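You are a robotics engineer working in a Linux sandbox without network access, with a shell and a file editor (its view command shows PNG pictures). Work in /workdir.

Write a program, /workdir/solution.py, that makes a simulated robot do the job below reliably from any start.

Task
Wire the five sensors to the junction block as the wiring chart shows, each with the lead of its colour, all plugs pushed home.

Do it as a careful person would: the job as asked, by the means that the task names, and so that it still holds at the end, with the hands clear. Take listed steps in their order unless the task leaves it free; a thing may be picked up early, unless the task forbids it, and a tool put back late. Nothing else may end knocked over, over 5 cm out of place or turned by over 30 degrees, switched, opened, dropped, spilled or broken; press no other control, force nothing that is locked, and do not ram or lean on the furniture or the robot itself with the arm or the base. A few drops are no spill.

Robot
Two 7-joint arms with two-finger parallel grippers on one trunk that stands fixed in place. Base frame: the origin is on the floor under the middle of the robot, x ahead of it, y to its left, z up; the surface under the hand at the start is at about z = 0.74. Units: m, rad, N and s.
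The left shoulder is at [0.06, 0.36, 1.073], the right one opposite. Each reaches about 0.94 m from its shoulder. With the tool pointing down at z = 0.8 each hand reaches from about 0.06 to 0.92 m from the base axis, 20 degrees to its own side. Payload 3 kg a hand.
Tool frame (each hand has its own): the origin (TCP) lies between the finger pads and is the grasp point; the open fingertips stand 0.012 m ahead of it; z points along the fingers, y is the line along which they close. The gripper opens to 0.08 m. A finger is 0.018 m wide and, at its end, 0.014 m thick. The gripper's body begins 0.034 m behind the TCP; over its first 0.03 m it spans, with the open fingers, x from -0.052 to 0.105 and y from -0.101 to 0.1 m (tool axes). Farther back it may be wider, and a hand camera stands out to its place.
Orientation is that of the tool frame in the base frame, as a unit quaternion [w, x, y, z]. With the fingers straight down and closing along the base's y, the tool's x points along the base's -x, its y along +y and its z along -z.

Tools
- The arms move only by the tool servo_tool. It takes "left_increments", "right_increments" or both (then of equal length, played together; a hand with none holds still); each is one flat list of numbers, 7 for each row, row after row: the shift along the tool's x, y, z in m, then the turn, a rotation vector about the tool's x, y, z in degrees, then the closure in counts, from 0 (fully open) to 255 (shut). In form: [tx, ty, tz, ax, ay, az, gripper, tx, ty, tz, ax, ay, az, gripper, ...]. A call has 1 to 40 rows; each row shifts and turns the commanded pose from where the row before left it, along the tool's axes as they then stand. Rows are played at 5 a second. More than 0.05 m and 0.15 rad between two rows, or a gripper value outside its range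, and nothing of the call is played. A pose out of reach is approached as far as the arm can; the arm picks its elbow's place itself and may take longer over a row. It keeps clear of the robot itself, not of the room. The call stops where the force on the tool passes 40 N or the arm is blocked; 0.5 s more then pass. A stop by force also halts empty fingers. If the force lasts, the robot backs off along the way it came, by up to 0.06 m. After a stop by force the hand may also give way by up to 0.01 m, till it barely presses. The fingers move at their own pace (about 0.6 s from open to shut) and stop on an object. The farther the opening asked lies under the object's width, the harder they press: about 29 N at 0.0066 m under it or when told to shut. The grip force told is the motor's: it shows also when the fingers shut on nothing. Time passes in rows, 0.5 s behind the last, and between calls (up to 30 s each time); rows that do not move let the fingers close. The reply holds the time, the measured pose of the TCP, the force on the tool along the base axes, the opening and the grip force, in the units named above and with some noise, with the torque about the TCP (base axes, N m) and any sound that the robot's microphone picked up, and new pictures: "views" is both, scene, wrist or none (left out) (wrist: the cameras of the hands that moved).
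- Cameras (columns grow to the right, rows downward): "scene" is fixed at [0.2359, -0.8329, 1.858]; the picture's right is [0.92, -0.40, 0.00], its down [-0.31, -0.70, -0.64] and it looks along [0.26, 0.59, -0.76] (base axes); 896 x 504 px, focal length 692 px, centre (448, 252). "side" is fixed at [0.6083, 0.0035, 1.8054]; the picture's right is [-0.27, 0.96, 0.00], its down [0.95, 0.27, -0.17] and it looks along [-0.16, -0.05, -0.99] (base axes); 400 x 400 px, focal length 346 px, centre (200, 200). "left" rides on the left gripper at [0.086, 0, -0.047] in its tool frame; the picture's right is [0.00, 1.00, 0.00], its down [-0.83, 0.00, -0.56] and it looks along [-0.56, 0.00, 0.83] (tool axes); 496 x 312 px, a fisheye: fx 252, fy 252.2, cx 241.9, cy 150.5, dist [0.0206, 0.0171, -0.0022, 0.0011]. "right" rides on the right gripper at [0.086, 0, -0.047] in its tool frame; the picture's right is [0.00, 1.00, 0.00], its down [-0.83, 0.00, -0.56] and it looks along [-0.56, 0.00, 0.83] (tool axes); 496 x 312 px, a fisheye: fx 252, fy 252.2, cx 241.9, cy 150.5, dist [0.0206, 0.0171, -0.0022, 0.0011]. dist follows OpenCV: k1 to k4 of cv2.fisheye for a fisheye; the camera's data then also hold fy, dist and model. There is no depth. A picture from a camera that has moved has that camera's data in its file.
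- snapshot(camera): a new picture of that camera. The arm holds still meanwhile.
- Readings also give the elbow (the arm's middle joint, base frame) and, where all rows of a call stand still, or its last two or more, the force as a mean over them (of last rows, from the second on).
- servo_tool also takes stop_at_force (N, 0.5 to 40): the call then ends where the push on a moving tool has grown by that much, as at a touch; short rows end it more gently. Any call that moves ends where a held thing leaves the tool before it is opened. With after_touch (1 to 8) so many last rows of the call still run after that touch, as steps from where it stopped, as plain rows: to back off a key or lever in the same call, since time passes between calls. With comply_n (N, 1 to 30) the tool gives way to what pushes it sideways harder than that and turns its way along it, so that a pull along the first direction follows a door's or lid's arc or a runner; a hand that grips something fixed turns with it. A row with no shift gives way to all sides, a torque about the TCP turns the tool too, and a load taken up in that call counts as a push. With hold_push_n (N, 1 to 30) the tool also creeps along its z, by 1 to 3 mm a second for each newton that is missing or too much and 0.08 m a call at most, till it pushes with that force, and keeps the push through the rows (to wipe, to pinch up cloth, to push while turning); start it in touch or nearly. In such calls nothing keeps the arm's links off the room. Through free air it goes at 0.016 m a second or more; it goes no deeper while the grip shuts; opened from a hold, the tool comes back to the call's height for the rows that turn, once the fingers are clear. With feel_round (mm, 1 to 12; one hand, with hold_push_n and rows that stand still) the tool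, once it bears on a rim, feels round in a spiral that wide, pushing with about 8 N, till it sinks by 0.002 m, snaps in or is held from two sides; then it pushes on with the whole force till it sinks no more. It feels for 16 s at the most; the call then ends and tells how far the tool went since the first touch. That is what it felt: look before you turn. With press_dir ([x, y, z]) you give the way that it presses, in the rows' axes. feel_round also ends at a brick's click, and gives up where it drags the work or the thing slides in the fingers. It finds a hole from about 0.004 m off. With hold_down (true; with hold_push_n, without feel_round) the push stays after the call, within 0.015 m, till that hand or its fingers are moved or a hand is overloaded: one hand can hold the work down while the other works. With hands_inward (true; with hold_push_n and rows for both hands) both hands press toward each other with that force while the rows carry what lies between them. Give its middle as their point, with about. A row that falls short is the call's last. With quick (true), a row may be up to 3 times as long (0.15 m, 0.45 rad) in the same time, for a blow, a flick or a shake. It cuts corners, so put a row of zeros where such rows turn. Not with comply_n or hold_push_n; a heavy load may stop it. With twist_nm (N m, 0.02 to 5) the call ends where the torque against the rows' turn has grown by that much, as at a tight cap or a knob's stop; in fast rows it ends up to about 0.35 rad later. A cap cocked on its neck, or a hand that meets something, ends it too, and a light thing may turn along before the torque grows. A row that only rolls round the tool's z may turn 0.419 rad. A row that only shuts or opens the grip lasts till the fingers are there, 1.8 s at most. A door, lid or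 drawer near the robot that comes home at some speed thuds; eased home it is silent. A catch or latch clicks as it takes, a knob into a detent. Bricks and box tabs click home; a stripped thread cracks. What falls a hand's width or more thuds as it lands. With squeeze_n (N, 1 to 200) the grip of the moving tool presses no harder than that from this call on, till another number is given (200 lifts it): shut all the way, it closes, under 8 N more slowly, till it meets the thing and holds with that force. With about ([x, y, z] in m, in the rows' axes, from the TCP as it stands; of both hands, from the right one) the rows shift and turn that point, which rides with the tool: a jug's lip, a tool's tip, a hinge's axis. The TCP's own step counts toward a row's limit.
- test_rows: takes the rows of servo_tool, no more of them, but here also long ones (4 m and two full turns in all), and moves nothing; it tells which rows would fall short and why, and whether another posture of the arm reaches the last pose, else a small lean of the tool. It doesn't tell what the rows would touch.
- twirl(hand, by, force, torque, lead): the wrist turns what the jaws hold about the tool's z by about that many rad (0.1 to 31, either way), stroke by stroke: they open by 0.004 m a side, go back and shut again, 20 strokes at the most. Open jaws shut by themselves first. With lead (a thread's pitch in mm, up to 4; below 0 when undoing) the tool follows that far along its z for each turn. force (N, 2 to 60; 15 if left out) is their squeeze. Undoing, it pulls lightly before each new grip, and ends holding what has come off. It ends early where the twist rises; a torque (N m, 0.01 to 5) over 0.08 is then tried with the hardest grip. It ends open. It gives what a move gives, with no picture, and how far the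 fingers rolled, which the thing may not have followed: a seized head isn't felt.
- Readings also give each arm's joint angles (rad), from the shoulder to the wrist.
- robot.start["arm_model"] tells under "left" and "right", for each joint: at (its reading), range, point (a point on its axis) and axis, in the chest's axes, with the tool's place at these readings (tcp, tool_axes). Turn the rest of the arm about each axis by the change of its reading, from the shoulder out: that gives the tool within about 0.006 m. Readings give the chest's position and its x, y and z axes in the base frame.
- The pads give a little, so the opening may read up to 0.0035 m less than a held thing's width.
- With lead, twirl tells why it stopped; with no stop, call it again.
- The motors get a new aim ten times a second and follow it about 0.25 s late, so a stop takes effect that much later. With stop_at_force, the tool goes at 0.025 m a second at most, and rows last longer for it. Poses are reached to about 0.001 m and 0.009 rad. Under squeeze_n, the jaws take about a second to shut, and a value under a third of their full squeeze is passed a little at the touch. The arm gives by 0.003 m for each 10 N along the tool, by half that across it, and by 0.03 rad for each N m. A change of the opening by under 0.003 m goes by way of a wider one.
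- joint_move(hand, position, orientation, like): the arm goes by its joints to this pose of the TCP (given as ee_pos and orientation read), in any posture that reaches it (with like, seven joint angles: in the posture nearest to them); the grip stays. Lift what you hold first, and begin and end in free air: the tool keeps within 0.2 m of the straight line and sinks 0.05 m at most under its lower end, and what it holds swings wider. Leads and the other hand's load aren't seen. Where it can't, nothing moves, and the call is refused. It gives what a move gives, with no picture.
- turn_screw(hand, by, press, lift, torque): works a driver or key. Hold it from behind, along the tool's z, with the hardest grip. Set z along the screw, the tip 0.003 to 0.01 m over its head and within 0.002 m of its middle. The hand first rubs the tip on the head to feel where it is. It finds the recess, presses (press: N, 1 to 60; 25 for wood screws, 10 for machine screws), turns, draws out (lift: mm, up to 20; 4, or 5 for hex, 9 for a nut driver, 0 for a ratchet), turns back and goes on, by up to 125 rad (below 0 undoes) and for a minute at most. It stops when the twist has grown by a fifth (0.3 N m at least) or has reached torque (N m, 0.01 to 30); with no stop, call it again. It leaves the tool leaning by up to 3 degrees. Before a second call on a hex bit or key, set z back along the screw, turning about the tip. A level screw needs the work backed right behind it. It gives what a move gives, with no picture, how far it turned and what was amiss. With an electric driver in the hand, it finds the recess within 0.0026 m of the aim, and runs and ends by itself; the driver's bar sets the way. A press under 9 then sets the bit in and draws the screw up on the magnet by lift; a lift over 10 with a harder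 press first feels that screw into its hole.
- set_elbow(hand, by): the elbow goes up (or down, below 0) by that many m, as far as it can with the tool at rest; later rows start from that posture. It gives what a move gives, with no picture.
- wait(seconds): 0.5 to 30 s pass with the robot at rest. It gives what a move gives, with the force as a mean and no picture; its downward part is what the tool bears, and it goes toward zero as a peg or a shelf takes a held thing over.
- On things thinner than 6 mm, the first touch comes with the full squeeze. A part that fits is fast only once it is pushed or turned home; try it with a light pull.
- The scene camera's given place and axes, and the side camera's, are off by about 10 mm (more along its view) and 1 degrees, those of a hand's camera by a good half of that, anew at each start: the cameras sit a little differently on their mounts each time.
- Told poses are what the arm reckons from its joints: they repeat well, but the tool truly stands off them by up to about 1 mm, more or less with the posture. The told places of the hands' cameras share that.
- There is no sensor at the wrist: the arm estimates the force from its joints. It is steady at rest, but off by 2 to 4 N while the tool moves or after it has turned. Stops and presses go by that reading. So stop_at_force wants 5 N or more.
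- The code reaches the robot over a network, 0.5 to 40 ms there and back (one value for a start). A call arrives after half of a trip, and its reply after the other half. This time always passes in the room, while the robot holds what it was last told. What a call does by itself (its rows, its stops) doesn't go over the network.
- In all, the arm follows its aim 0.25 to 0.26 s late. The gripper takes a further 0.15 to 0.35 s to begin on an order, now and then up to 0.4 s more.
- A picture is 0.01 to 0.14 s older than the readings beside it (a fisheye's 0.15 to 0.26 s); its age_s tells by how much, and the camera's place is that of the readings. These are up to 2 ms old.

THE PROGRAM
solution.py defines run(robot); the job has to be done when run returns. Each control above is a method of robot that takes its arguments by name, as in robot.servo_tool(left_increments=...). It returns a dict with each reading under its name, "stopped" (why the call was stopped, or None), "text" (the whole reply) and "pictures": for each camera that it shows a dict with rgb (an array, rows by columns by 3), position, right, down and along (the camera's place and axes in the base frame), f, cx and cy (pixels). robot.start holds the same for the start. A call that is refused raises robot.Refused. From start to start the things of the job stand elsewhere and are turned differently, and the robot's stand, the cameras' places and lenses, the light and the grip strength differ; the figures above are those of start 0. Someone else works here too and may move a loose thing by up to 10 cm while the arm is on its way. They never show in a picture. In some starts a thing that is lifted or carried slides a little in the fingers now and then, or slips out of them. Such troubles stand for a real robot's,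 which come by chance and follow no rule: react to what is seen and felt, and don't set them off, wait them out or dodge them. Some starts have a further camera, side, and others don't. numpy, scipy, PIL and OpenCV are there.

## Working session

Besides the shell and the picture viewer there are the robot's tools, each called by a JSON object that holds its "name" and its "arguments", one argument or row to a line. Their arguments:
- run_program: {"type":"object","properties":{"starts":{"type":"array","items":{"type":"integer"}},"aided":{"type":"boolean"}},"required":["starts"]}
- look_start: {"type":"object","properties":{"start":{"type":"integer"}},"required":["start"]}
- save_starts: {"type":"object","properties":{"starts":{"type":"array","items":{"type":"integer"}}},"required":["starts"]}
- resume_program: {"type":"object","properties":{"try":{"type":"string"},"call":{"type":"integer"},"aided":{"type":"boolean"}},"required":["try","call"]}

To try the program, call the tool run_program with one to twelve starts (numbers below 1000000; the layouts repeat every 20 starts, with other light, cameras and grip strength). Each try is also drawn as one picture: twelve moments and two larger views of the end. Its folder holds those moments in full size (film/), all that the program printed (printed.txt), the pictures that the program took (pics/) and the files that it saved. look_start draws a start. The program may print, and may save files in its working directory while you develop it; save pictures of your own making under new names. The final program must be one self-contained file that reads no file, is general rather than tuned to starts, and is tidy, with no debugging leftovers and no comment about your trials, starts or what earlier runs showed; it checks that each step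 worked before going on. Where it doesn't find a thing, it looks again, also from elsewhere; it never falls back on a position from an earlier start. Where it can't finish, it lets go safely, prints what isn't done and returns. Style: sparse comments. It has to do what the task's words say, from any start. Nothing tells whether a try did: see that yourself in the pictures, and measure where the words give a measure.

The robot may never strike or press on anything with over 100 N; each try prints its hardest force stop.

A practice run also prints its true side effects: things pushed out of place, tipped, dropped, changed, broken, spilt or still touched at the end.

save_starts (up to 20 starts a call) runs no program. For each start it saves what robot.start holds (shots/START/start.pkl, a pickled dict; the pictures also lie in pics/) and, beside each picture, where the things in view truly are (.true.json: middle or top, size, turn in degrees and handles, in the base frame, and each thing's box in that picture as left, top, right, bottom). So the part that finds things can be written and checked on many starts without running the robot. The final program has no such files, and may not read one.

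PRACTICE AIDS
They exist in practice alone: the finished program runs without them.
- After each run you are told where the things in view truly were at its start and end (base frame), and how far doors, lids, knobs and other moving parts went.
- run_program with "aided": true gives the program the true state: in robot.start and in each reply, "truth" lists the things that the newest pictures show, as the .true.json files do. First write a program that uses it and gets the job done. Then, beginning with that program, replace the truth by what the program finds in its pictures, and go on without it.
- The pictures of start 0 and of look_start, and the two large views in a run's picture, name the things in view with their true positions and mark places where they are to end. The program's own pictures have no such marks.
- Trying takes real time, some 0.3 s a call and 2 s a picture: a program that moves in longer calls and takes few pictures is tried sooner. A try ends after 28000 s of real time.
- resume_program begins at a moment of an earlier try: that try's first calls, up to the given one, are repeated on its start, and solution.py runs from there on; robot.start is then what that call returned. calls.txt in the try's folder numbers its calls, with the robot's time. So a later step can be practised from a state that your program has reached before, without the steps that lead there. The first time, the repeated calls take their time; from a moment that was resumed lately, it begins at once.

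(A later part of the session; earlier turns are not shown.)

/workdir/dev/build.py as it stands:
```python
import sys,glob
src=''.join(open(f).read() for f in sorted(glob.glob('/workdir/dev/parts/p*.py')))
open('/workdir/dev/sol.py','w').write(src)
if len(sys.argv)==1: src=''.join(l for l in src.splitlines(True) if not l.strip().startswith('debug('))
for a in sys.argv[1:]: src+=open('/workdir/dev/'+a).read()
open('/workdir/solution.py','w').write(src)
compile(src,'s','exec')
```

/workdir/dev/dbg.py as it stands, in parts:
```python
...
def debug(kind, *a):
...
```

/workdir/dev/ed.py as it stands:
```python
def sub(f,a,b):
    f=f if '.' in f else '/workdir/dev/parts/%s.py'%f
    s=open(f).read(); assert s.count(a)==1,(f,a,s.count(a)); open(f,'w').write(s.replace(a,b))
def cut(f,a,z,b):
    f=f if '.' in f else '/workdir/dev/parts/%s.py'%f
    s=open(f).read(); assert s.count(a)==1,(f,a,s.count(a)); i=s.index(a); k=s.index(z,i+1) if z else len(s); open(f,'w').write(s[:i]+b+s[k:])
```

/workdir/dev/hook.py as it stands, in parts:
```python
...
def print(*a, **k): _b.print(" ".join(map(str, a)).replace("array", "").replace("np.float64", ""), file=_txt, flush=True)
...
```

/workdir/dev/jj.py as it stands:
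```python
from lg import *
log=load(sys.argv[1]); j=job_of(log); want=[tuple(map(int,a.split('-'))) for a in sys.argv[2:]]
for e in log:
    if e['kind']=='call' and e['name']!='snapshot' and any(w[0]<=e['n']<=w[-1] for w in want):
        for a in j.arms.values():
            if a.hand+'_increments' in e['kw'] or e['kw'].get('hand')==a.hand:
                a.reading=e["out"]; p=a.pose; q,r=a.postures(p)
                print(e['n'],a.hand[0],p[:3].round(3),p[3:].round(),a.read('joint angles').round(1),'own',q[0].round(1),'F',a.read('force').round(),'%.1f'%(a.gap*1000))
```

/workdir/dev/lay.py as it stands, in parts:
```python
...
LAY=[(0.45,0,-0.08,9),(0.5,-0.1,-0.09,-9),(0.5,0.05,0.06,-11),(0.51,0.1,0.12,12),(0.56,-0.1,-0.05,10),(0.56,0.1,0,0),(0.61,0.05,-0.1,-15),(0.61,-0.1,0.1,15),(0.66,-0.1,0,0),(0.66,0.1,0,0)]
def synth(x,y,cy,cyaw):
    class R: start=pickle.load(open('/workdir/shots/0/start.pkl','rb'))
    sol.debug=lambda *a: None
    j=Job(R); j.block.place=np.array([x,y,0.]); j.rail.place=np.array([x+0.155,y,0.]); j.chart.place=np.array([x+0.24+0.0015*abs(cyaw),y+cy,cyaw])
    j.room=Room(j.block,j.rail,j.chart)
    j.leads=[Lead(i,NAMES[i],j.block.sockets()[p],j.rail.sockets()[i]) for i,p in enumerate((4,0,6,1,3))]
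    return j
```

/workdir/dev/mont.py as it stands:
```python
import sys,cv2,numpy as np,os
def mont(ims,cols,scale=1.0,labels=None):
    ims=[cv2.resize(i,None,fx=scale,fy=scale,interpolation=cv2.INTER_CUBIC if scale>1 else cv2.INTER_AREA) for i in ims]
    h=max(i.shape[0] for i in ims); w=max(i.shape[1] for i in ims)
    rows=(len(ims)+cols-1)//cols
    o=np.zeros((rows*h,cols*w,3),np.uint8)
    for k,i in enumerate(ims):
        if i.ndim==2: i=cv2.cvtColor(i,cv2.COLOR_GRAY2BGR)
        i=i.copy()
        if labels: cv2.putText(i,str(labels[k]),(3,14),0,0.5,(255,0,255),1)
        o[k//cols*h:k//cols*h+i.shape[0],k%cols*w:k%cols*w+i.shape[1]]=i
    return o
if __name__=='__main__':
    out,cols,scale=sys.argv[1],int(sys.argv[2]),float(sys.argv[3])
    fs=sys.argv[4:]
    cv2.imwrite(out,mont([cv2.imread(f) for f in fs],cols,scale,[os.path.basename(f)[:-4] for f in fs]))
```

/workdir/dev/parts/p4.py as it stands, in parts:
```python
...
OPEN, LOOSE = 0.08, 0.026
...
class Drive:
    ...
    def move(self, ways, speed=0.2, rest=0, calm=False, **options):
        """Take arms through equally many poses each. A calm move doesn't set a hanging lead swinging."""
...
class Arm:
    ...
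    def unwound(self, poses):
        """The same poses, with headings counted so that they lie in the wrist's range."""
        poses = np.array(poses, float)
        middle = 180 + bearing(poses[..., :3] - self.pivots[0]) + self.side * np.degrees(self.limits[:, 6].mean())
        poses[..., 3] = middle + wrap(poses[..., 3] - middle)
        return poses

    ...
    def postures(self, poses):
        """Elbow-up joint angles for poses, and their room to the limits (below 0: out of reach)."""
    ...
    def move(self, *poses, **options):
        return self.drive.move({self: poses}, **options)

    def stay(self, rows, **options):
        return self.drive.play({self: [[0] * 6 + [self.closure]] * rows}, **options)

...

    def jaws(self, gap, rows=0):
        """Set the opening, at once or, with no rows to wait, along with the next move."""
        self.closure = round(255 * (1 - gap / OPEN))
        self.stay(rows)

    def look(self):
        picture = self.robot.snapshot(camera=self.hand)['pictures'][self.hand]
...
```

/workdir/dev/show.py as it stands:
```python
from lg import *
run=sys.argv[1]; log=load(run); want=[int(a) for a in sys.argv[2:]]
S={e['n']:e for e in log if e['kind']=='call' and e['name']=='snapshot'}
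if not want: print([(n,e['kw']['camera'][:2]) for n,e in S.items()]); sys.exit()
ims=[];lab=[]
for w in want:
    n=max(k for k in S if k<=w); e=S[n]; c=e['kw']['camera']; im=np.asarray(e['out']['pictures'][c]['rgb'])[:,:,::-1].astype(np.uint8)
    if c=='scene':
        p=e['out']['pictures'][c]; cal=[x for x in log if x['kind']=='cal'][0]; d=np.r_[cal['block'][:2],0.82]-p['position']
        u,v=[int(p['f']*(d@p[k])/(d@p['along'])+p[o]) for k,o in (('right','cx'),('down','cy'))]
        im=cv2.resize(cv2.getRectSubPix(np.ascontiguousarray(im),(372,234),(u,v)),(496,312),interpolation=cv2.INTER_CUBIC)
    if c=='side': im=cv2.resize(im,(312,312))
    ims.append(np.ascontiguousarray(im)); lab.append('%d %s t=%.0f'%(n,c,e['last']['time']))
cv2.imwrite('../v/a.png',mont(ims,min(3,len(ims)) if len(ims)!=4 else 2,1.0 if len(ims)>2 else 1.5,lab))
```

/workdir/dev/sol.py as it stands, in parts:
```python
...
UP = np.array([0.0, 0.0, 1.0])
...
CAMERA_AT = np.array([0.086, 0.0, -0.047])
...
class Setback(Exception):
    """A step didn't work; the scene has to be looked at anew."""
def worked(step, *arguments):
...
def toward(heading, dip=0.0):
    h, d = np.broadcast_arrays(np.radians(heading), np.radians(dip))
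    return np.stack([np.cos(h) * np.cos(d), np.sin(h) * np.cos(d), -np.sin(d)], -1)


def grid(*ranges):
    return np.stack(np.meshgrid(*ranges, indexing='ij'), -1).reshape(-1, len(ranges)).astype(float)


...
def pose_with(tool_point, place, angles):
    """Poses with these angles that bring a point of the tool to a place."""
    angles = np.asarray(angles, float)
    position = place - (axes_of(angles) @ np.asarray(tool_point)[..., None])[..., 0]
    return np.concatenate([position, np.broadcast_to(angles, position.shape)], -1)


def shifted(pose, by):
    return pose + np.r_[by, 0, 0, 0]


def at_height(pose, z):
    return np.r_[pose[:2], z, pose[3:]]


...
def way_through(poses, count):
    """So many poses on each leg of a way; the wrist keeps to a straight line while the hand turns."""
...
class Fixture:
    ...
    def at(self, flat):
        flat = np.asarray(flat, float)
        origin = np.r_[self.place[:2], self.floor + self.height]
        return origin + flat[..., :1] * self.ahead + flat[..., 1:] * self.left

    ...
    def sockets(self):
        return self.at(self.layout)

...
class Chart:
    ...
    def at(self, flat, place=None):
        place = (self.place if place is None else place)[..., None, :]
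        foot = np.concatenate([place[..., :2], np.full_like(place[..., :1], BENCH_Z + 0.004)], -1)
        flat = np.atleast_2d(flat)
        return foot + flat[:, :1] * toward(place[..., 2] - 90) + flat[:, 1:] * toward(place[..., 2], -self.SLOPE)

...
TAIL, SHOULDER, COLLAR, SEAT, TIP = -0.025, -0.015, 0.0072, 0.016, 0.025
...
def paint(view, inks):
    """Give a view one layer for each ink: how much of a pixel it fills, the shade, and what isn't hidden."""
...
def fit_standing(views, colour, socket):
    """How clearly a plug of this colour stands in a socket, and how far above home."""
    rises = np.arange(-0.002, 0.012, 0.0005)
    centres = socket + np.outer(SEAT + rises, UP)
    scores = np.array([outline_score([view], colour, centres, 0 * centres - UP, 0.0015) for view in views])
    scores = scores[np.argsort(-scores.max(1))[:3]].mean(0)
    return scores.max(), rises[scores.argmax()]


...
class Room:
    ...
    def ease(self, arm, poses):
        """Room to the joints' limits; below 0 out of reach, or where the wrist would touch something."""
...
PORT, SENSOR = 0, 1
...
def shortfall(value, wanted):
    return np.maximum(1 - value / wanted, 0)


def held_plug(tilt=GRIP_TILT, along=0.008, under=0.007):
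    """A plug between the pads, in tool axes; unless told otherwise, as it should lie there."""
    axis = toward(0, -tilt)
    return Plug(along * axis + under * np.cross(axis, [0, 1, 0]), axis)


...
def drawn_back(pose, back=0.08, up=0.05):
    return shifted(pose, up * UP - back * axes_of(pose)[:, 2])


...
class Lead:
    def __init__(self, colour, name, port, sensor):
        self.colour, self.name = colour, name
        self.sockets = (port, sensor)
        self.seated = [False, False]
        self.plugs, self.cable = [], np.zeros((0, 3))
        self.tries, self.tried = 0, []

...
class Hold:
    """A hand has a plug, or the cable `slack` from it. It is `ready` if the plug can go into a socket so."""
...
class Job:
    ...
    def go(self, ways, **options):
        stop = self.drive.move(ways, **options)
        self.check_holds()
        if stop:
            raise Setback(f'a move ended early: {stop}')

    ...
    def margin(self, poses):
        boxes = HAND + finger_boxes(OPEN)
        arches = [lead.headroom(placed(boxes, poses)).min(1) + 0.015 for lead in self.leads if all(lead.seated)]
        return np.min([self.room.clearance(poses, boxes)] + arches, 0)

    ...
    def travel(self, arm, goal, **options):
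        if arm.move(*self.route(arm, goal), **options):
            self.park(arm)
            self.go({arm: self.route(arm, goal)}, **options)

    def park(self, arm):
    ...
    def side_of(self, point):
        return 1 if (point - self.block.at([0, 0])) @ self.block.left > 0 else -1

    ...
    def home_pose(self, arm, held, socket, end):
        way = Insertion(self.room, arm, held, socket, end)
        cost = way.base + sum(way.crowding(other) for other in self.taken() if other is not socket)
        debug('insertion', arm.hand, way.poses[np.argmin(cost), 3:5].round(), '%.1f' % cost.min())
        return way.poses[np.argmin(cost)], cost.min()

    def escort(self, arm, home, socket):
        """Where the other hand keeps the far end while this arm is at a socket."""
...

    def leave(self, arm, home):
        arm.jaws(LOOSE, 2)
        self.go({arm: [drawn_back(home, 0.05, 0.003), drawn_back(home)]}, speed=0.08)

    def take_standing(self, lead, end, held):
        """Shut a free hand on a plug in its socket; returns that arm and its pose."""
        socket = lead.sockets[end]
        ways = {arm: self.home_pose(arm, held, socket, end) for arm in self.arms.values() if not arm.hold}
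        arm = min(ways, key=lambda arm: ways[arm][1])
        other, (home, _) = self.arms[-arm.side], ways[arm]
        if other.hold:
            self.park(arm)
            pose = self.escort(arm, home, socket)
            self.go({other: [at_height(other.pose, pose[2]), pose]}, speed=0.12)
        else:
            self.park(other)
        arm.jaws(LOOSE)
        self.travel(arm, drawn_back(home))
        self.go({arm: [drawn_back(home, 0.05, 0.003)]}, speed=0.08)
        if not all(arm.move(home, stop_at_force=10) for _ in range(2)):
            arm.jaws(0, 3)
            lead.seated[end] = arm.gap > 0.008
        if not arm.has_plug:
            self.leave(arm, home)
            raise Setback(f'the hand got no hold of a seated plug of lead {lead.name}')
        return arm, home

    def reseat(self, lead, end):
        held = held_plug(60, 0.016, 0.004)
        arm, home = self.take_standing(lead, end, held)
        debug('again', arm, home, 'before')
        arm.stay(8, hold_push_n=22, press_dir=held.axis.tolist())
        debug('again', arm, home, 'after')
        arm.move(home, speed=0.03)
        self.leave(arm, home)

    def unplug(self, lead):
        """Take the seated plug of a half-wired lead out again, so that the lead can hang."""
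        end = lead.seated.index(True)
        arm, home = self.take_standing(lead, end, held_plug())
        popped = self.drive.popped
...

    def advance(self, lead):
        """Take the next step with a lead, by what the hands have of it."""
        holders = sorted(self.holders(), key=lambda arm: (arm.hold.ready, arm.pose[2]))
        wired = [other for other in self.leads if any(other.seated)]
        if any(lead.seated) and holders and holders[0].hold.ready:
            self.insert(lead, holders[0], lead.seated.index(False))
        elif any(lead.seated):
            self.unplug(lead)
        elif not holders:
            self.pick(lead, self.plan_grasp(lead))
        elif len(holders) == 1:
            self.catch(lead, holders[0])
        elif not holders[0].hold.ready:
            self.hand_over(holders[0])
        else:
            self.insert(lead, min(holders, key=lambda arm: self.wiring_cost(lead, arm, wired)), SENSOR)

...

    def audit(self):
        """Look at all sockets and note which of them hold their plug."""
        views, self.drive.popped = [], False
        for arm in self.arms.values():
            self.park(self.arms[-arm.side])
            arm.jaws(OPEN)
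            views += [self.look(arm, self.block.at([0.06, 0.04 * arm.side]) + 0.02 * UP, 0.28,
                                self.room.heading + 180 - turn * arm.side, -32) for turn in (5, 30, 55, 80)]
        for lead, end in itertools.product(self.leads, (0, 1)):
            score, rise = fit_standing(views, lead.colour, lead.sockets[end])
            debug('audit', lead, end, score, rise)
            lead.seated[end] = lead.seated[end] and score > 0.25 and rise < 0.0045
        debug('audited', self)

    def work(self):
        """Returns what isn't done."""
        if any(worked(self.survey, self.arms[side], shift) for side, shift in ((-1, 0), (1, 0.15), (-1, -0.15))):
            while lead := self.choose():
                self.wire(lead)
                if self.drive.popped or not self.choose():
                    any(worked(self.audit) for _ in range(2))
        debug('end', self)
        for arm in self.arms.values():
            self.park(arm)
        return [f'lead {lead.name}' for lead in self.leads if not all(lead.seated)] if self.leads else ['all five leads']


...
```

View /workdir/v/a.png

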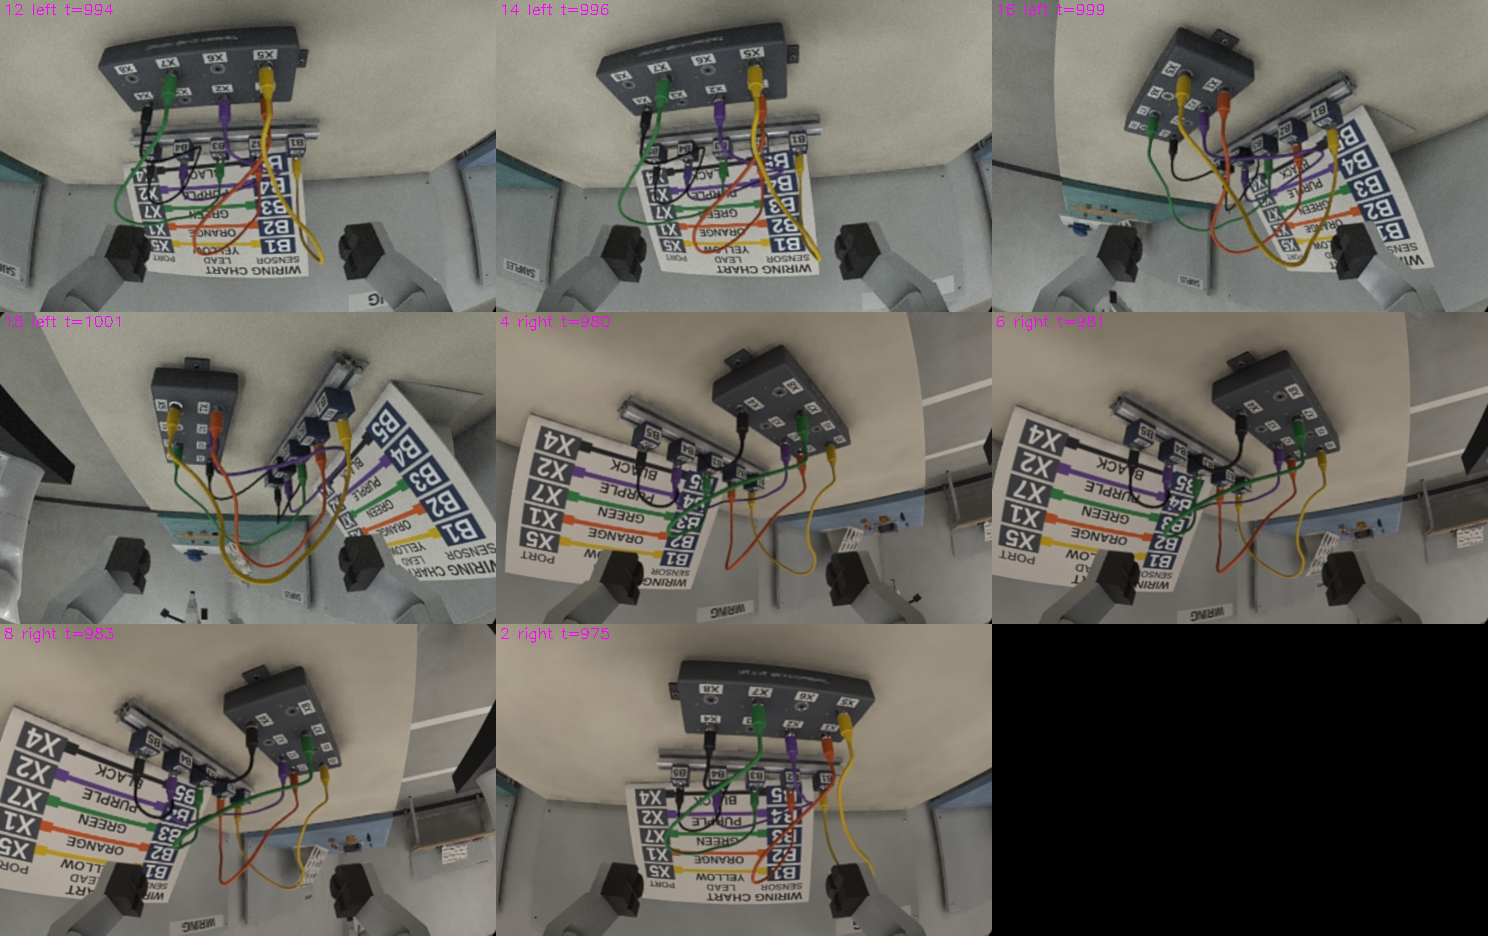

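```bash
cd /workdir/dev && cat > e.py <<'EOF'
from ed import *
sub('p4','''    def jaws(self, gap, rows=0):''','''    def jaws(self, gap, rows=0, **options):''')
sub('p4','''        self.stay(rows)

    def look''','''        self.stay(rows, **options)

    def look''')
cut('p7','''    def leave(self, arm, home):''','''    def advance(self''','''    def leave(self, arm, home):
        arm.jaws(LOOSE, 2, squeeze_n=200)
        self.go({arm: [drawn_back(home, 0.05, 0.003), drawn_back(home)]}, speed=0.08)

    def reach_for(self, lead, end, held, rise=0.0):
        """Bring a free hand round a plug that stands in its socket; returns that arm and its pose."""
        socket = lead.sockets[end]
        ways = {arm: self.home_pose(arm, held, socket, end) for arm in self.arms.values() if not arm.hold}
        arm = min(ways, key=lambda arm: ways[arm][1] + (arm.side != self.side_of(socket)))
        other, home = self.arms[-arm.side], shifted(ways[arm][0], rise * UP)
        self.park(arm)
        if other.hold:
            pose = self.escort(arm, home, socket)
            self.go({other: [at_height(other.pose, pose[2]), pose]}, speed=0.12)
        else:
            self.park(other)
        arm.jaws(LOOSE)
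        self.travel(arm, drawn_back(home))
        self.go({arm: [drawn_back(home, 0.05, 0.003)]}, speed=0.08)
        if all(arm.move(home, stop_at_force=10) for _ in range(2)):
            self.leave(arm, home)
            raise Setback(f'the hand does not get to a plug of lead {lead.name}')
        return arm, home

    def press_home(self, lead, end, rise):
        """Bear down on the shoulder of a plug that has been drawn up a little."""
        held = held_plug(60, 0.03, 0.004)
        arm, home = self.reach_for(lead, end, held, rise)
        arm.jaws(0, 6, squeeze_n=6)
        debug('again', arm, home, arm.gap)
        arm.stay(8, hold_push_n=22, press_dir=held.axis.tolist())
        debug('again', arm, home, arm.gap)
        self.leave(arm, arm.pose)

    def unplug(self, lead):
        """Take the seated plug of a half-wired lead out again, so that the lead can hang."""
        end = lead.seated.index(True)
        arm, home = self.reach_for(lead, end, held_plug())
        popped = self.drive.popped
        arm.jaws(0, 3)
        if arm.has_plug:
            arm.move(shifted(home, 0.03 * UP), speed=0.02)
        self.drive.popped = popped
        if not arm.has_plug or arm.pose[2] < home[2] + 0.015:
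            lead.seated[end] = arm.gap > 0.008
            self.leave(arm, arm.pose)
            raise Setback(f'a plug of lead {lead.name} did not come out')
        lead.seated[end], arm.hold = False, Hold()
        self.go({arm: [drawn_back(home)]}, speed=0.08)

''')
cut('p7','''    def audit(self):''','''    def work(self''','''    def audit(self):
        """Look at all sockets and note which of them hold their plug, and how far it stands out."""
        views, self.drive.popped = [], False
        for arm in self.arms.values():
            self.park(self.arms[-arm.side])
            arm.jaws(OPEN)
            views += [self.look(arm, fixture.at([0, 0.05 * arm.side]) + SEAT * UP, 0.23,
                                self.room.heading + 180 - turn * arm.side, -32)
                      for fixture, turn in ((self.rail, 70), (self.rail, 45), (self.block, 55), (self.block, 25))]
        for lead, end in itertools.product(self.leads, (PORT, SENSOR)):
            score, lead.rises[end] = fit_standing(views, lead.colour, lead.sockets[end])
            debug('audit', lead, end, score, lead.rises[end])
            lead.seated[end] = lead.seated[end] and score > 0.25
        debug('audited', self)

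''')
sub('p6','''        self.seated = [False, False]
''','''        self.seated, self.rises = [False, False], [0.0, 0.0]
''')
sub('p3','rises = np.arange(-0.002, 0.012, 0.0005)','rises = np.arange(-0.002, 0.012, 0.0002)')
EOF
python3 e.py && python3 build.py && python3 mkres.py 020_start11 33333 'j.audit()
j.press_home(P, 1, P.rises[1])
j.audit()'
```

```text
(no output)
```

{"name": "resume_program", "arguments": {
  "try": "020_start11",
  "call": 484,
  "aided": true
}}

```text
start 11: the program ran to its end; ended at 1057 s after 49 calls; force stops 0; side effects: none; picture: runs/022_start11/film.png
truly, at the start (base frame, m): yellow lead middle [0.661, -0.45, 0.743]; yellow plug middle [0.586, -0.363, 0.747], turned -154.0 degrees; yellow plug middle [0.628, -0.34, 0.747], turned 31.0 degrees; orange lead middle [0.438, 0.263, 0.743]; orange plug middle [0.44, 0.149, 0.747], turned -172.0 degrees; orange plug middle [0.486, 0.16, 0.747], turned 120.0 degrees; green lead middle [0.642, 0.252, 0.743]; green plug middle [0.668, 0.14, 0.747], turned -159.0 degrees; green plug middle [0.711, 0.16, 0.747], turned -169.0 degrees; purple lead middle [0.544, -0.365, 0.743]; purple plug middle [0.528, -0.253, 0.747], turned 177.0 degrees; purple plug middle [0.576, -0.254, 0.747], turned -1.0 degrees; black lead middle [0.479, 0.134, 0.754]; black plug middle [0.433, 0.05, 0.747], turned -155.0 degrees; black plug middle [0.475, 0.073, 0.747], turned -152.0 degrees
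truly, at the end (base frame, m): yellow lead middle [0.621, 0.001, 0.896]; yellow plug middle [0.712, 0.02, 0.814], turned -154.0 degrees; yellow plug middle [0.532, -0.028, 0.787], turned -32.0 degrees; orange lead middle [0.647, -0.069, 0.892]; orange plug middle [0.582, -0.028, 0.787], turned -63.0 degrees; orange plug middle [0.712, -0.04, 0.813], turned -58.0 degrees; green lead middle [0.629, -0.165, 0.865]; green plug middle [0.532, -0.124, 0.787], turned -78.0 degrees; green plug middle [0.712, -0.1, 0.813], turned -60.0 degrees; purple lead middle [0.686, -0.067, 0.837]; purple plug middle [0.713, -0.16, 0.814], turned 113.0 degrees; purple plug middle [0.583, -0.075, 0.788], turned 2.0 degrees; black lead middle [0.678, -0.164, 0.823]; black plug middle [0.582, -0.172, 0.787], turned -158.0 degrees; black plug middle [0.712, -0.22, 0.813], turned 58.0 degrees
```

```bash
cd /workdir/dev && cat ../runs/022_start11/out.txt | cut -c1-330; python3 jj.py 022_start11 1-32 | cut -c1-170; python3 show.py 022_start11 35 37 39 41 43 45 47 49
```

```text
0 t=0 survey [0 0 0 0] [ 0.5571 -0.1     0.0834] 0.7402423646426025 ['B1 to X5', 'B2 to X1', 'B3 to X7', 'B4 to X2', 'B5 to X4'] [([0.2, 0.4, 0.1]), ([-0.2, -0.4, -0.1])]
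18 t=1001 audit y0+ 0.63 -0.2 | y1+ 0.61 -0.2 | o0+ 0.64 0.0 | o1+ 0.56 0.4 | g0+ 0.64 0.0 | g1+ 0.56 -1.0 | p0+ 0.61 0.0 | p1+ 0.53 1.8 | b0+ 0.58 -0.2 | b1+ 0.58 -0.2
18 t=1001 insertion right [245. -30.] 0.2
18 t=1001 insertion left [115. -30.] 0.2
   [19 t=1005] left hand SHORT: row 10 (row 10: joint 5, 6 at its end (1 is at the shoulder); short by 0.027 m and 0.017 rad)
   [20 t=1006] left hand SHORT: row 1 (row 1: joint 5, 6 at its end (1 is at the shoulder); short by 0.006 m and 0.017 rad)
   [21 t=1006] left hand SHORT: row 1 (row 1: joint 5, 6 at its end (1 is at the shoulder); short by 0.006 m and 0.0 rad)
   [22 t=1007] left hand SHORT: row 1 (row 1: joint 5, 6 at its end (1 is at the shoulder); short by 0.006 m and 0.017 rad)
   [23 t=1008] left hand SHORT: row 2 (row 2: joint 5, 6 at its end (1 is at the shoulder); short by 0.019 m and 0.035 rad)
   [24 t=1009] left hand SHORT: row 1 (row 1: joint 5, 6 at its end (1 is at the shoulder); short by 0.006 m and 0.017 rad)
29 t=1025 again [0.  0.1 0.9] [-0.7 -0.2  2.7] 0.0076
30 t=1028 again [ 1.4 -0.2 -3.1] [-1.2 -0.3 20.4] 0.0076
49 t=1057 audit y0+ 0.64 -0.4 | y1+ 0.60 0.6 | o0+ 0.64 0.4 | o1+ 0.59 0.4 | g0+ 0.65 -0.4 | g1+ 0.52 -0.2 | p0+ 0.62 -0.2 | p1+ 0.55 -0.4 | b0+ 0.58 0.8 | b1+ 0.61 -1.0
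1 r [ 0.71  -0.28   1.009] [270. -17.   0.] [ 0.6  0.5 -0.7  1.7  0.6  1.1 -1.9] own [ 0.   0.4  0.1  1.7  0.3  1.  -1.7] F [ 4.  1. -4.] 80.0
3 r [ 0.702 -0.279  1.008] [265. -17.  -0.] [ 0.7  0.4 -0.7  1.8  0.6  1.1 -1.8] own [ 0.   0.3  0.1  1.8  0.3  1.  -1.6] F [ 4.  1. -3.] 80.0
5 r [ 0.459 -0.29   0.882] [235. -47.  -0.] [ 0.8 -0.1 -0.7  2.8  1.8  0.6 -2.6] own [-0.1 -0.   0.1  2.8  1.8  0.6 -2.6] F [ 3. -0. -2.] 80.0
7 r [ 0.458 -0.249  0.923] [225. -32.  -0.] [ 0.9 -0.2 -0.5  2.8  1.4  0.1 -1.8] own [ 0.4 -0.2  0.   2.8  1.5  0.2 -1.8] F [ 2.  1. -2.] 80.0
9 r [ 0.549 -0.681  1.049] [180.   0.  -0.] [-0.1  0.2 -0.5  2.   0.1  1.1 -0.6] own [-0.6  0.1  0.   2.   0.   1.1 -0.6] F [ 2.  2. -1.] 80.0
10 r [ 0.549 -0.681  1.049] [180.  -0.  -0.] [-0.5  0.1 -0.1  2.   0.   1.1 -0.6] own [-0.6  0.1  0.   2.   0.   1.1 -0.6] F [ 4.  3. -2.] 80.0
11 l [0.713 0.126 0.967] [ 90. -32.   0.] [-0.1  0.5  0.4  1.7  0.4  0.8 -1.6] own [ 0.1  0.5  0.1  1.7  0.6  0.9 -1.7] F [-0. -1.  1.] 80.0
13 l [0.657 0.069 1.009] [115. -17.  -0.] [ 0.2  0.3  0.3  1.9  0.2  0.7 -0.8] own [ 0.4  0.3  0.   1.9  0.3  0.7 -0.9] F [2. 0. 0.] 80.0
15 l [0.458 0.091 0.882] [125. -47.   0.] [-0.   0.1  0.6  2.5  2.4  0.3 -2.8] own [ 0.3  0.1  0.2  2.5  2.4  0.4 -2.7] F [ 2. -2. -2.] 80.0
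17 l [ 0.417 -0.038  0.923] [175. -32.  -0.] [ 1.6  0.5 -0.7  1.9  2.8 -0.5 -1.9] own [ 1.1  0.1 -0.2  2.4 -1.1  0.4  1.8] F [ 2.  1. -2.] 80.0
19 l [0.475 0.276 0.977] [177. -18.   1.] [-0.8  0.1  1.1  2.2  2.9 -0.6 -2.7] own [ 0.2 -0.3 -0.   2.8 -0.1  0.4  0.2] F [ 2.  1. -3.] 80.0
20 l [0.475 0.276 0.978] [177. -18.   0.] [-0.8  0.1  1.2  2.2  2.9 -0.6 -2.7] own [ 0.2 -0.3 -0.   2.8 -0.1  0.4  0.3] F [ 2.  0. -3.] 80.0
21 l [0.476 0.28  0.978] [177. -18.   0.] [-0.9  0.1  1.2  2.2  2.9 -0.6 -2.7] own [ 0.2 -0.3 -0.   2.8 -0.1  0.4  0.2] F [ 4.  0. -3.] 80.0
22 l [0.476 0.28  0.979] [177. -18.   1.] [-0.9  0.1  1.2  2.2  2.9 -0.6 -2.7] own [ 0.2 -0.3 -0.   2.8 -0.1  0.4  0.2] F [ 2. -1. -3.] 80.0
23 l [0.479 0.298 0.98 ] [177. -18.   1.] [-1.1  0.1  1.3  2.2  2.9 -0.6 -2.8] own [ 0.2 -0.3 -0.   2.8 -0.   0.3  0.1] F [ 0.  0. -2.] 80.0
24 l [0.478 0.298 0.98 ] [177. -18.   1.] [-1.1  0.1  1.3  2.2  2.9 -0.6 -2.8] own [ 0.2 -0.3 -0.   2.8 -0.   0.3  0.1] F [ 1. -1. -2.] 80.0
25 l [0.549 0.68  1.05 ] [180.   0.  -0.] [-0.6  0.1  0.   2.  -0.   1.1 -0.6] own [-0.6  0.1 -0.   2.  -0.   1.1 -0.6] F [ 0. -2. -2.] 80.0
26 r [ 0.695 -0.2    0.965] [245. -30.   0.] [-0.2  0.4  0.4  2.   0.5  0.6 -1.4] own [ 0.1  0.3  0.1  2.   0.7  0.6 -1.5] F [ 3.  1. -2.] 26.5
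27 r [ 0.7   -0.186  0.892] [245. -30.  -0.] [-0.2  0.5  0.4  2.   0.5  0.4 -1.4] own [ 0.   0.5  0.2  2.   0.7  0.5 -1.6] F [ 4.  0. -3.] 26.5
28 r [ 0.71  -0.163  0.846] [245. -30.  -0.] [-0.1  0.7  0.4  1.9  0.5  0.3 -1.4] own [ 0.   0.6  0.3  1.9  0.7  0.4 -1.5] F [-2.  0.  1.] 26.5
29 r [ 0.711 -0.163  0.847] [245. -30.   0.] [-0.1  0.7  0.4  1.9  0.5  0.3 -1.4] own [ 0.   0.6  0.3  1.9  0.7  0.4 -1.5] F [-1. -0.  3.] 7.6
30 r [ 0.712 -0.164  0.843] [245. -30.   1.] [-0.1  0.7  0.4  1.9  0.5  0.3 -1.4] own [ 0.   0.6  0.3  1.9  0.7  0.4 -1.6] F [-1. -0. 20.] 7.6
31 r [ 0.712 -0.164  0.843] [245. -30.   1.] [-0.1  0.7  0.4  1.9  0.5  0.3 -1.4] own [ 0.   0.6  0.3  1.9  0.7  0.4 -1.5] F [-1.  1.  0.] 25.5
32 r [ 0.694 -0.2    0.951] [245. -30.   0.] [-0.2  0.4  0.4  2.   0.5  0.5 -1.4] own [ 0.1  0.4  0.2  2.   0.7  0.6 -1.5] F [-2.  0.  0.] 25.5
```

View /workdir/v/a.png

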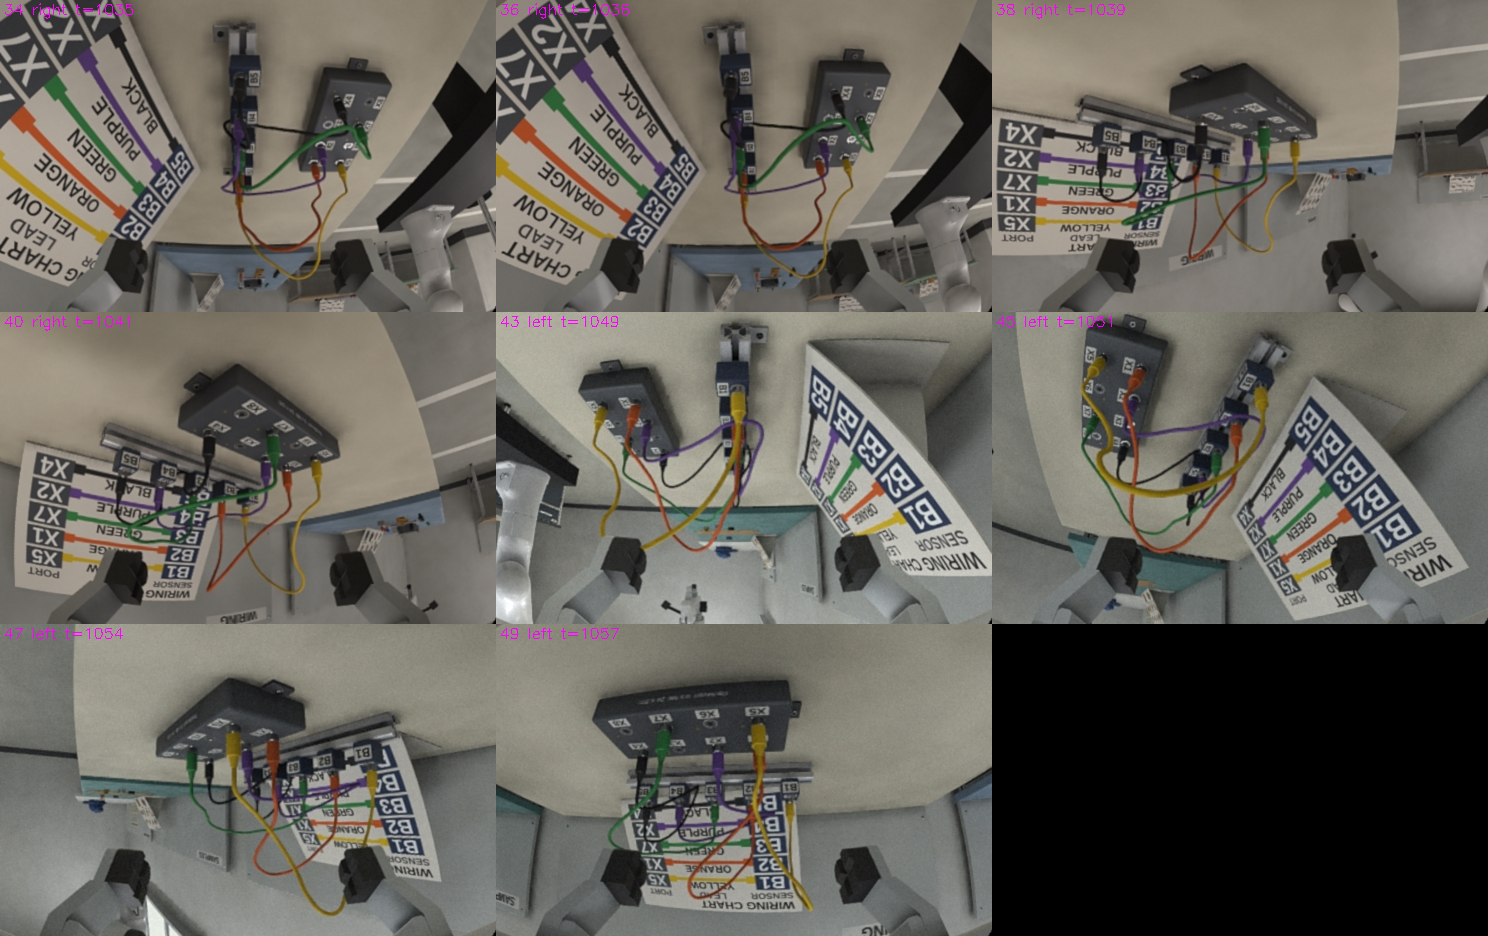

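```bash
cd /workdir/dev && cat lay.py | cut -c1-220 | head -30; cat lg.py | cut -c1-200; cat au.py | cut -c1-200
```

```text
from lg import *
import json
def things(s):
    T={}
    for f in glob.glob(f'/workdir/shots/{s}/pics/*.true.json'):
        d=json.load(open(f)); d=d if isinstance(d,list) else d.get('things',d)
        for x in d:
            L=T.setdefault(x['name'],[])
            if all(x.get('centre')!=y.get('centre') for y in L): L.append(x)
    return T
if __name__=='__main__':
    T=things(3)
    for k,v in T.items():
        if not k.endswith(('lead','plug')): print(k,{a:b for a,b in v[0].items() if a not in('name','box')})
    j=job_of(load('013_start3')); print(j.block.place,j.rail.place,j.chart.place)
    T=things(1)
    for k,v in T.items():
        if not k.endswith(('lead','plug')): print(k,{a:b for a,b in v[0].items() if a not in('name','box')})
    j=job_of(load('014_start1')); print(j.block.place,j.rail.place,j.chart.place)
LAY=[(0.45,0,-0.08,9),(0.5,-0.1,-0.09,-9),(0.5,0.05,0.06,-11),(0.51,0.1,0.12,12),(0.56,-0.1,-0.05,10),(0.56,0.1,0,0),(0.61,0.05,-0.1,-15),(0.61,-0.1,0.1,15),(0.66,-0.1,0,0),(0.66,0.1,0,0)]
def synth(x,y,cy,cyaw):
    class R: start=pickle.load(open('/workdir/shots/0/start.pkl','rb'))
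    sol.debug=lambda *a: None
    j=Job(R); j.block.place=np.array([x,y,0.]); j.rail.place=np.array([x+0.155,y,0.]); j.chart.place=np.array([x+0.24+0.0015*abs(cyaw),y+cy,cyaw])
    j.room=Room(j.block,j.rail,j.chart)
    j.leads=[Lead(i,NAMES[i],j.block.sockets()[p],j.rail.sockets()[i]) for i,p in enumerate((4,0,6,1,3))]
    return j
import pickle,sys,glob,numpy as np,cv2
sys.path.insert(0,'/workdir/dev')
from mont import mont
import sol
from sol import *
np.set_printoptions(suppress=True, precision=4, linewidth=200)
def load(run):
    out=[]
    with open(f'/workdir/runs/{run}/log.pkl','rb') as f:
        while True:
            try: out.append(pickle.load(f))
            except (EOFError,pickle.UnpicklingError): return out
def views_of(log,mounts=None):
    vs=[]
    for e in log:
        if e['kind']=='call' and e['name']=='snapshot' and e['kw']['camera'] in('left','right'):
            h=e['kw']['camera']; v=View(e['out']['pictures'][h],h,np.array(e['last'][h+'_ee_pos']),e['last'][h+'_finger_gap'],mounts[h] if mounts else np.zeros(9))
            v.truth=e['out'].get('truth'); v.last=e['last']; v.n=e['n']; vs.append(v)
    return vs
def bgr(v): return np.ascontiguousarray(v.rgb[:,:,::-1].astype(np.uint8))
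def crop(v,p,half=28,k=5,layer=None,draw=True):
    c=v.project(p.centre); M=np.array([[k,0,half*k-k*c[0]],[0,k,half*k-k*c[1]]])
    src=bgr(v) if layer is None else cv2.cvtColor(np.clip(v.layers[layer][...,0]*200,0,255).astype(np.uint8),cv2.COLOR_GRAY2BGR)
    im=cv2.warpAffine(src,M,(int(2*half*k),)*2,flags=cv2.INTER_CUBIC)
    if draw:
        s=unit(p.centre-v.position); a=unit(np.cross(p.axis,s)); n=np.cross(p.axis,a); F=np.stack([p.axis,a,n,-n*np.sign(p.axis@s)])
        for o,col in ((sol.PAINTED,(255,0,255)),(sol.METAL,(255,255,0))):
            for q in v.project(p.centre+o[:,:4]@F): cv2.circle(im,tuple(np.round(M@np.r_[q,1]).astype(int)),1,col,-1)
    return im
NAMES=['yellow','orange','green','purple','black']
def job_of(log):
    class R: start=log[0]['start']
    sol.debug=lambda *a: None
    j=Job(R); c=[x for x in log if x['kind']=='cal'][0]
    for a in j.arms.values(): a.mount[:]=c['mounts'][a.hand]
    j.block.place,j.rail.place,j.chart.place,j.inks=c['block'],c['rail'],c['chart'],c['inks']; j.block.floor=j.rail.floor=c['floor']
    j.room=Room(j.block,j.rail,j.chart); j.mounts=c['mounts']
    j.leads=[Lead(i,NAMES[i],j.block.sockets()[p],j.rail.sockets()[i]) for i,p in enumerate((4,0,6,1,3))]
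    return j
def scans_of(log,j):
    vs=[v for v in views_of(log,j.mounts) if v.last[v.hand+'_finger_gap']>0.07 and v.n>39]
    out=[];i=0
    while i+2<len(vs):
        a=vs[i:i+3]
        if len({v.hand for v in a})==1 and a[2].n-a[0].n==4: out.append([paint(v,j.inks) for v in a]); i+=3
        else: i+=1
    return out
def truths(views,colour):
    T=[x['centre'] for v in views for x in (v.truth or []) if x['name']==NAMES[colour]+' plug']
    U=[]
    for t in T:
        if all(length(np.subtract(t,u))>0.004 for u in U): U.append(t)
    return np.reshape(U,(-1,3))
from lg import *
import os
def audits(pats):
    for pat in pats:
      for run in sorted(glob.glob('/workdir/runs/'+pat)):
        run=run.split('/')[-1]; f=f'/tmp/au_{run}.pkl'
        if not os.path.exists(f):
            log=load(run); S=[x for x in log if x['kind']=='call' and x['name']=='snapshot'][-8:]
            pickle.dump([log[0]]+[x for x in log if x['kind']=='cal']+S,open(f,'wb'))
        log=pickle.load(open(f,'rb')); j=job_of(log)
        yield run,j,[paint(v,j.inks) for v in views_of(log,j.mounts)]
```

```bash
cd /workdir/dev && cat > e.py <<'EOF'
from ed import *
cut('p7','''    def audit(self):''','''    def work(self''','''    # checking the work

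    def low_pose(self, arm, turn):
        """A pose for a flat look at all sockets, from so many degrees to the arm's side."""
        bearing_of_eye = self.room.heading + 180 - turn * arm.side
        distance, rise, skew, pitch = grid((0.23, 0.26, 0.3, 0.35), (22, 28, 34, 42), (-20, 0, 20), (-34, -26, -18)).T
        eyes = self.block.at([0.06, 0.03 * arm.side]) + 0.02 * UP + distance[:, None] * toward(bearing_of_eye, -rise)
        poses = arm.unwound(pose_with(CAMERA_AT, eyes, np.c_[bearing_of_eye + skew, pitch + rise - 22, 0 * skew]))
        cost = (distance / 0.05 + rise / 8 + np.abs(skew) / 40
                + 8 * shortfall(self.room.ease(arm, poses), 0.5) + 12 * shortfall(self.margin(poses), 0.04))
        debug('low', distance[np.argmin(cost)], rise[np.argmin(cost)], skew[np.argmin(cost)], pitch[np.argmin(cost)])
        return poses[np.argmin(cost)]

    def audit(self):
        """Look at all sockets and note which of them hold their plug; returns how far each stands out."""
        views, rises, self.drive.popped = [], {}, False
        for arm in self.arms.values():
            self.park(self.arms[-arm.side])
            arm.jaws(OPEN)
            for turn in (65, 45, 25):
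                self.travel(arm, self.low_pose(arm, turn), rest=1)
                views.append(paint(arm.look(), self.inks))
        for lead, end in itertools.product(self.leads, (PORT, SENSOR)):
            score, rise = fit_standing(views, lead.colour, lead.sockets[end])
            debug('audit', lead, end, score, rise)
            lead.seated[end] = lead.seated[end] and score > 0.25
            rises[lead, end] = rise * lead.seated[end]
        debug('audited', self)
        return rises

    def check_plugs(self):
        """Press home the plugs that a passing hand has drawn up; one that stays up counts as loose."""
        rises = self.audit()
        for limit in (0.0012, 0.0015, 0.002):
            proud = [(*place, rise) for place, rise in rises.items() if rise > limit]
            for lead, end, rise in proud:
                worked(self.press_home, lead, end, rise)
            rises = self.audit() if proud else rises
        for (lead, end), rise in rises.items():
            if rise > 0.002:
                lead.seated[end] = False

''')
sub('p7','any(worked(self.audit) for _ in range(2))','any(worked(self.check_plugs) for _ in range(2))')
sub('p6','''        self.seated, self.rises = [False, False], [0.0, 0.0]
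''','''        self.seated = [False, False]
''')
EOF
python3 e.py && python3 build.py && cat > t.py <<'EOF'
from lay import *
for l in LAY:
    j=synth(*l)
    for x in j.leads: x.seated=[True,True]
    for a in j.arms.values():
        o=[]; prev=a.rest
        for t in (65,45,25):
            sol.debug=lambda k,*x: o.append('%.2f %d %d %d'%x)
            p=j.low_pose(a,t); q,r=a.postures(p)
            o.append('q56 %.1f %.1f e %.2f way %.2f m %.2f |'%(q[0,4],q[0,5],r[0],a.postures(way_through([prev,p],8))[1].min(),j.margin(p[None])[0])); prev=p
        print(l[:2],a.hand[0],*o,'%.2f'%a.postures(way_through([prev,a.rest],8))[1].min())
EOF
python3 t.py
```

```text
(0.45, 0) r 0.35 42 -20 -18 q56 -0.0 0.8 e 0.48 way 0.46 m 0.05 | 0.35 42 0 -18 q56 -0.0 0.8 e 0.35 way 0.35 m 0.06 | 0.35 42 0 -18 q56 0.0 0.8 e 0.35 way 0.35 m 0.06 | 0.29
(0.45, 0) l 0.35 42 20 -18 q56 -0.0 0.8 e 0.48 way 0.46 m 0.05 | 0.35 42 0 -18 q56 -0.0 0.8 e 0.35 way 0.35 m 0.05 | 0.35 42 0 -18 q56 0.0 0.8 e 0.35 way 0.35 m 0.06 | 0.29
(0.5, -0.1) r 0.35 42 0 -18 q56 -0.0 0.8 e 0.48 way 0.48 m 0.04 | 0.35 42 -20 -18 q56 -0.0 0.8 e 0.39 way 0.39 m 0.06 | 0.35 42 0 -18 q56 -0.0 0.8 e 0.32 way 0.32 m 0.06 | 0.32
(0.5, -0.1) l 0.35 34 0 -18 q56 0.1 0.6 e 0.55 way 0.48 m 0.05 | 0.35 34 0 -18 q56 0.0 0.6 e 0.46 way 0.46 m 0.06 | 0.35 34 0 -18 q56 -0.1 0.6 e 0.50 way 0.46 m 0.06 | 0.32
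(0.5, 0.05) r 0.35 34 0 -18 q56 0.1 0.6 e 0.48 way 0.45 m 0.04 | 0.35 42 0 -18 q56 -0.0 0.8 e 0.56 way 0.48 m 0.06 | 0.30 42 -20 -34 q56 -0.3 0.5 e 0.50 way 0.50 m 0.04 | 0.37
(0.5, 0.05) l 0.35 42 0 -18 q56 -0.0 0.8 e 0.51 way 0.51 m 0.05 | 0.35 42 0 -18 q56 -0.0 0.8 e 0.41 way 0.41 m 0.05 | 0.35 42 0 -18 q56 0.0 0.8 e 0.39 way 0.39 m 0.06 | 0.36
(0.51, 0.1) r 0.35 28 0 -18 q56 0.3 0.4 e 0.48 way 0.43 m 0.05 | 0.35 34 0 -18 q56 0.0 0.6 e 0.48 way 0.47 m 0.06 | 0.30 34 -20 -34 q56 -0.6 0.4 e 0.48 way 0.48 m 0.04 | 0.31
(0.51, 0.1) l 0.35 42 0 -18 q56 -0.0 0.8 e 0.51 way 0.51 m 0.05 | 0.35 42 20 -18 q56 -0.0 0.8 e 0.42 way 0.42 m 0.05 | 0.35 42 0 -18 q56 -0.0 0.8 e 0.34 way 0.34 m 0.06 | 0.34
(0.56, -0.1) r 0.35 22 0 -34 q56 1.0 0.6 e 0.47 way 0.47 m 0.06 | 0.35 42 0 -18 q56 -0.0 0.8 e 0.54 way 0.43 m 0.06 | 0.35 42 0 -18 q56 -0.0 0.8 e 0.48 way 0.48 m 0.06 | 0.47
(0.56, -0.1) l 0.35 22 -20 -34 q56 1.1 0.6 e 0.53 way 0.49 m 0.05 | 0.35 28 0 -18 q56 0.1 0.4 e 0.48 way 0.46 m 0.06 | 0.35 28 0 -18 q56 -0.2 0.4 e 0.50 way 0.47 m 0.06 | 0.34
(0.56, 0.1) r 0.35 22 20 -34 q56 1.1 0.6 e 0.53 way 0.49 m 0.05 | 0.35 28 0 -18 q56 0.1 0.4 e 0.48 way 0.46 m 0.06 | 0.35 28 0 -18 q56 -0.2 0.4 e 0.50 way 0.47 m 0.06 | 0.34
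(0.56, 0.1) l 0.35 22 0 -34 q56 1.0 0.6 e 0.47 way 0.47 m 0.06 | 0.35 42 0 -18 q56 -0.0 0.8 e 0.54 way 0.43 m 0.05 | 0.35 42 0 -18 q56 -0.0 0.8 e 0.48 way 0.48 m 0.06 | 0.47
(0.61, 0.05) r 0.35 22 0 -34 q56 1.1 0.5 e 0.56 way 0.56 m 0.06 | 0.35 28 0 -18 q56 0.2 0.4 e 0.51 way 0.45 m 0.06 | 0.35 28 0 -18 q56 -0.1 0.4 e 0.49 way 0.48 m 0.06 | 0.41
(0.61, 0.05) l 0.35 22 0 -34 q56 1.0 0.6 e 0.61 way 0.61 m 0.06 | 0.35 34 0 -26 q56 0.3 0.5 e 0.50 way 0.50 m 0.06 | 0.35 34 0 -18 q56 0.0 0.6 e 0.49 way 0.49 m 0.06 | 0.46
(0.61, -0.1) r 0.35 22 0 -34 q56 1.0 0.7 e 0.62 way 0.62 m 0.06 | 0.35 34 0 -18 q56 0.1 0.6 e 0.53 way 0.52 m 0.06 | 0.30 42 -20 -34 q56 -0.1 0.5 e 0.56 way 0.53 m 0.04 | 0.56
(0.61, -0.1) l 0.35 22 0 -18 q56 0.5 0.4 e 0.50 way 0.50 m 0.05 | 0.35 28 0 -18 q56 0.1 0.4 e 0.52 way 0.49 m 0.06 | 0.35 28 0 -18 q56 -0.1 0.4 e 0.52 way 0.51 m 0.06 | 0.44
(0.66, -0.1) r 0.35 22 0 -34 q56 0.9 0.7 e 0.76 way 0.76 m 0.06 | 0.35 22 20 -18 q56 0.6 0.4 e 0.49 way 0.49 m 0.06 | 0.35 28 0 -18 q56 0.1 0.4 e 0.46 way 0.46 m 0.06 | 0.45
(0.66, -0.1) l 0.35 22 0 -34 q56 1.0 0.4 e 0.52 way 0.52 m 0.06 | 0.35 28 0 -18 q56 0.1 0.5 e 0.57 way 0.47 m 0.06 | 0.35 28 0 -18 q56 -0.1 0.5 e 0.56 way 0.55 m 0.06 | 0.53
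(0.66, 0.1) r 0.35 22 0 -34 q56 1.0 0.4 e 0.52 way 0.52 m 0.06 | 0.35 28 0 -18 q56 0.1 0.5 e 0.57 way 0.47 m 0.06 | 0.35 28 0 -18 q56 -0.1 0.5 e 0.56 way 0.55 m 0.06 | 0.53
(0.66, 0.1) l 0.35 22 0 -34 q56 0.9 0.7 e 0.76 way 0.76 m 0.06 | 0.35 22 -20 -18 q56 0.6 0.4 e 0.49 way 0.49 m 0.05 | 0.35 28 0 -18 q56 0.1 0.4 e 0.46 way 0.46 m 0.06 | 0.45
```

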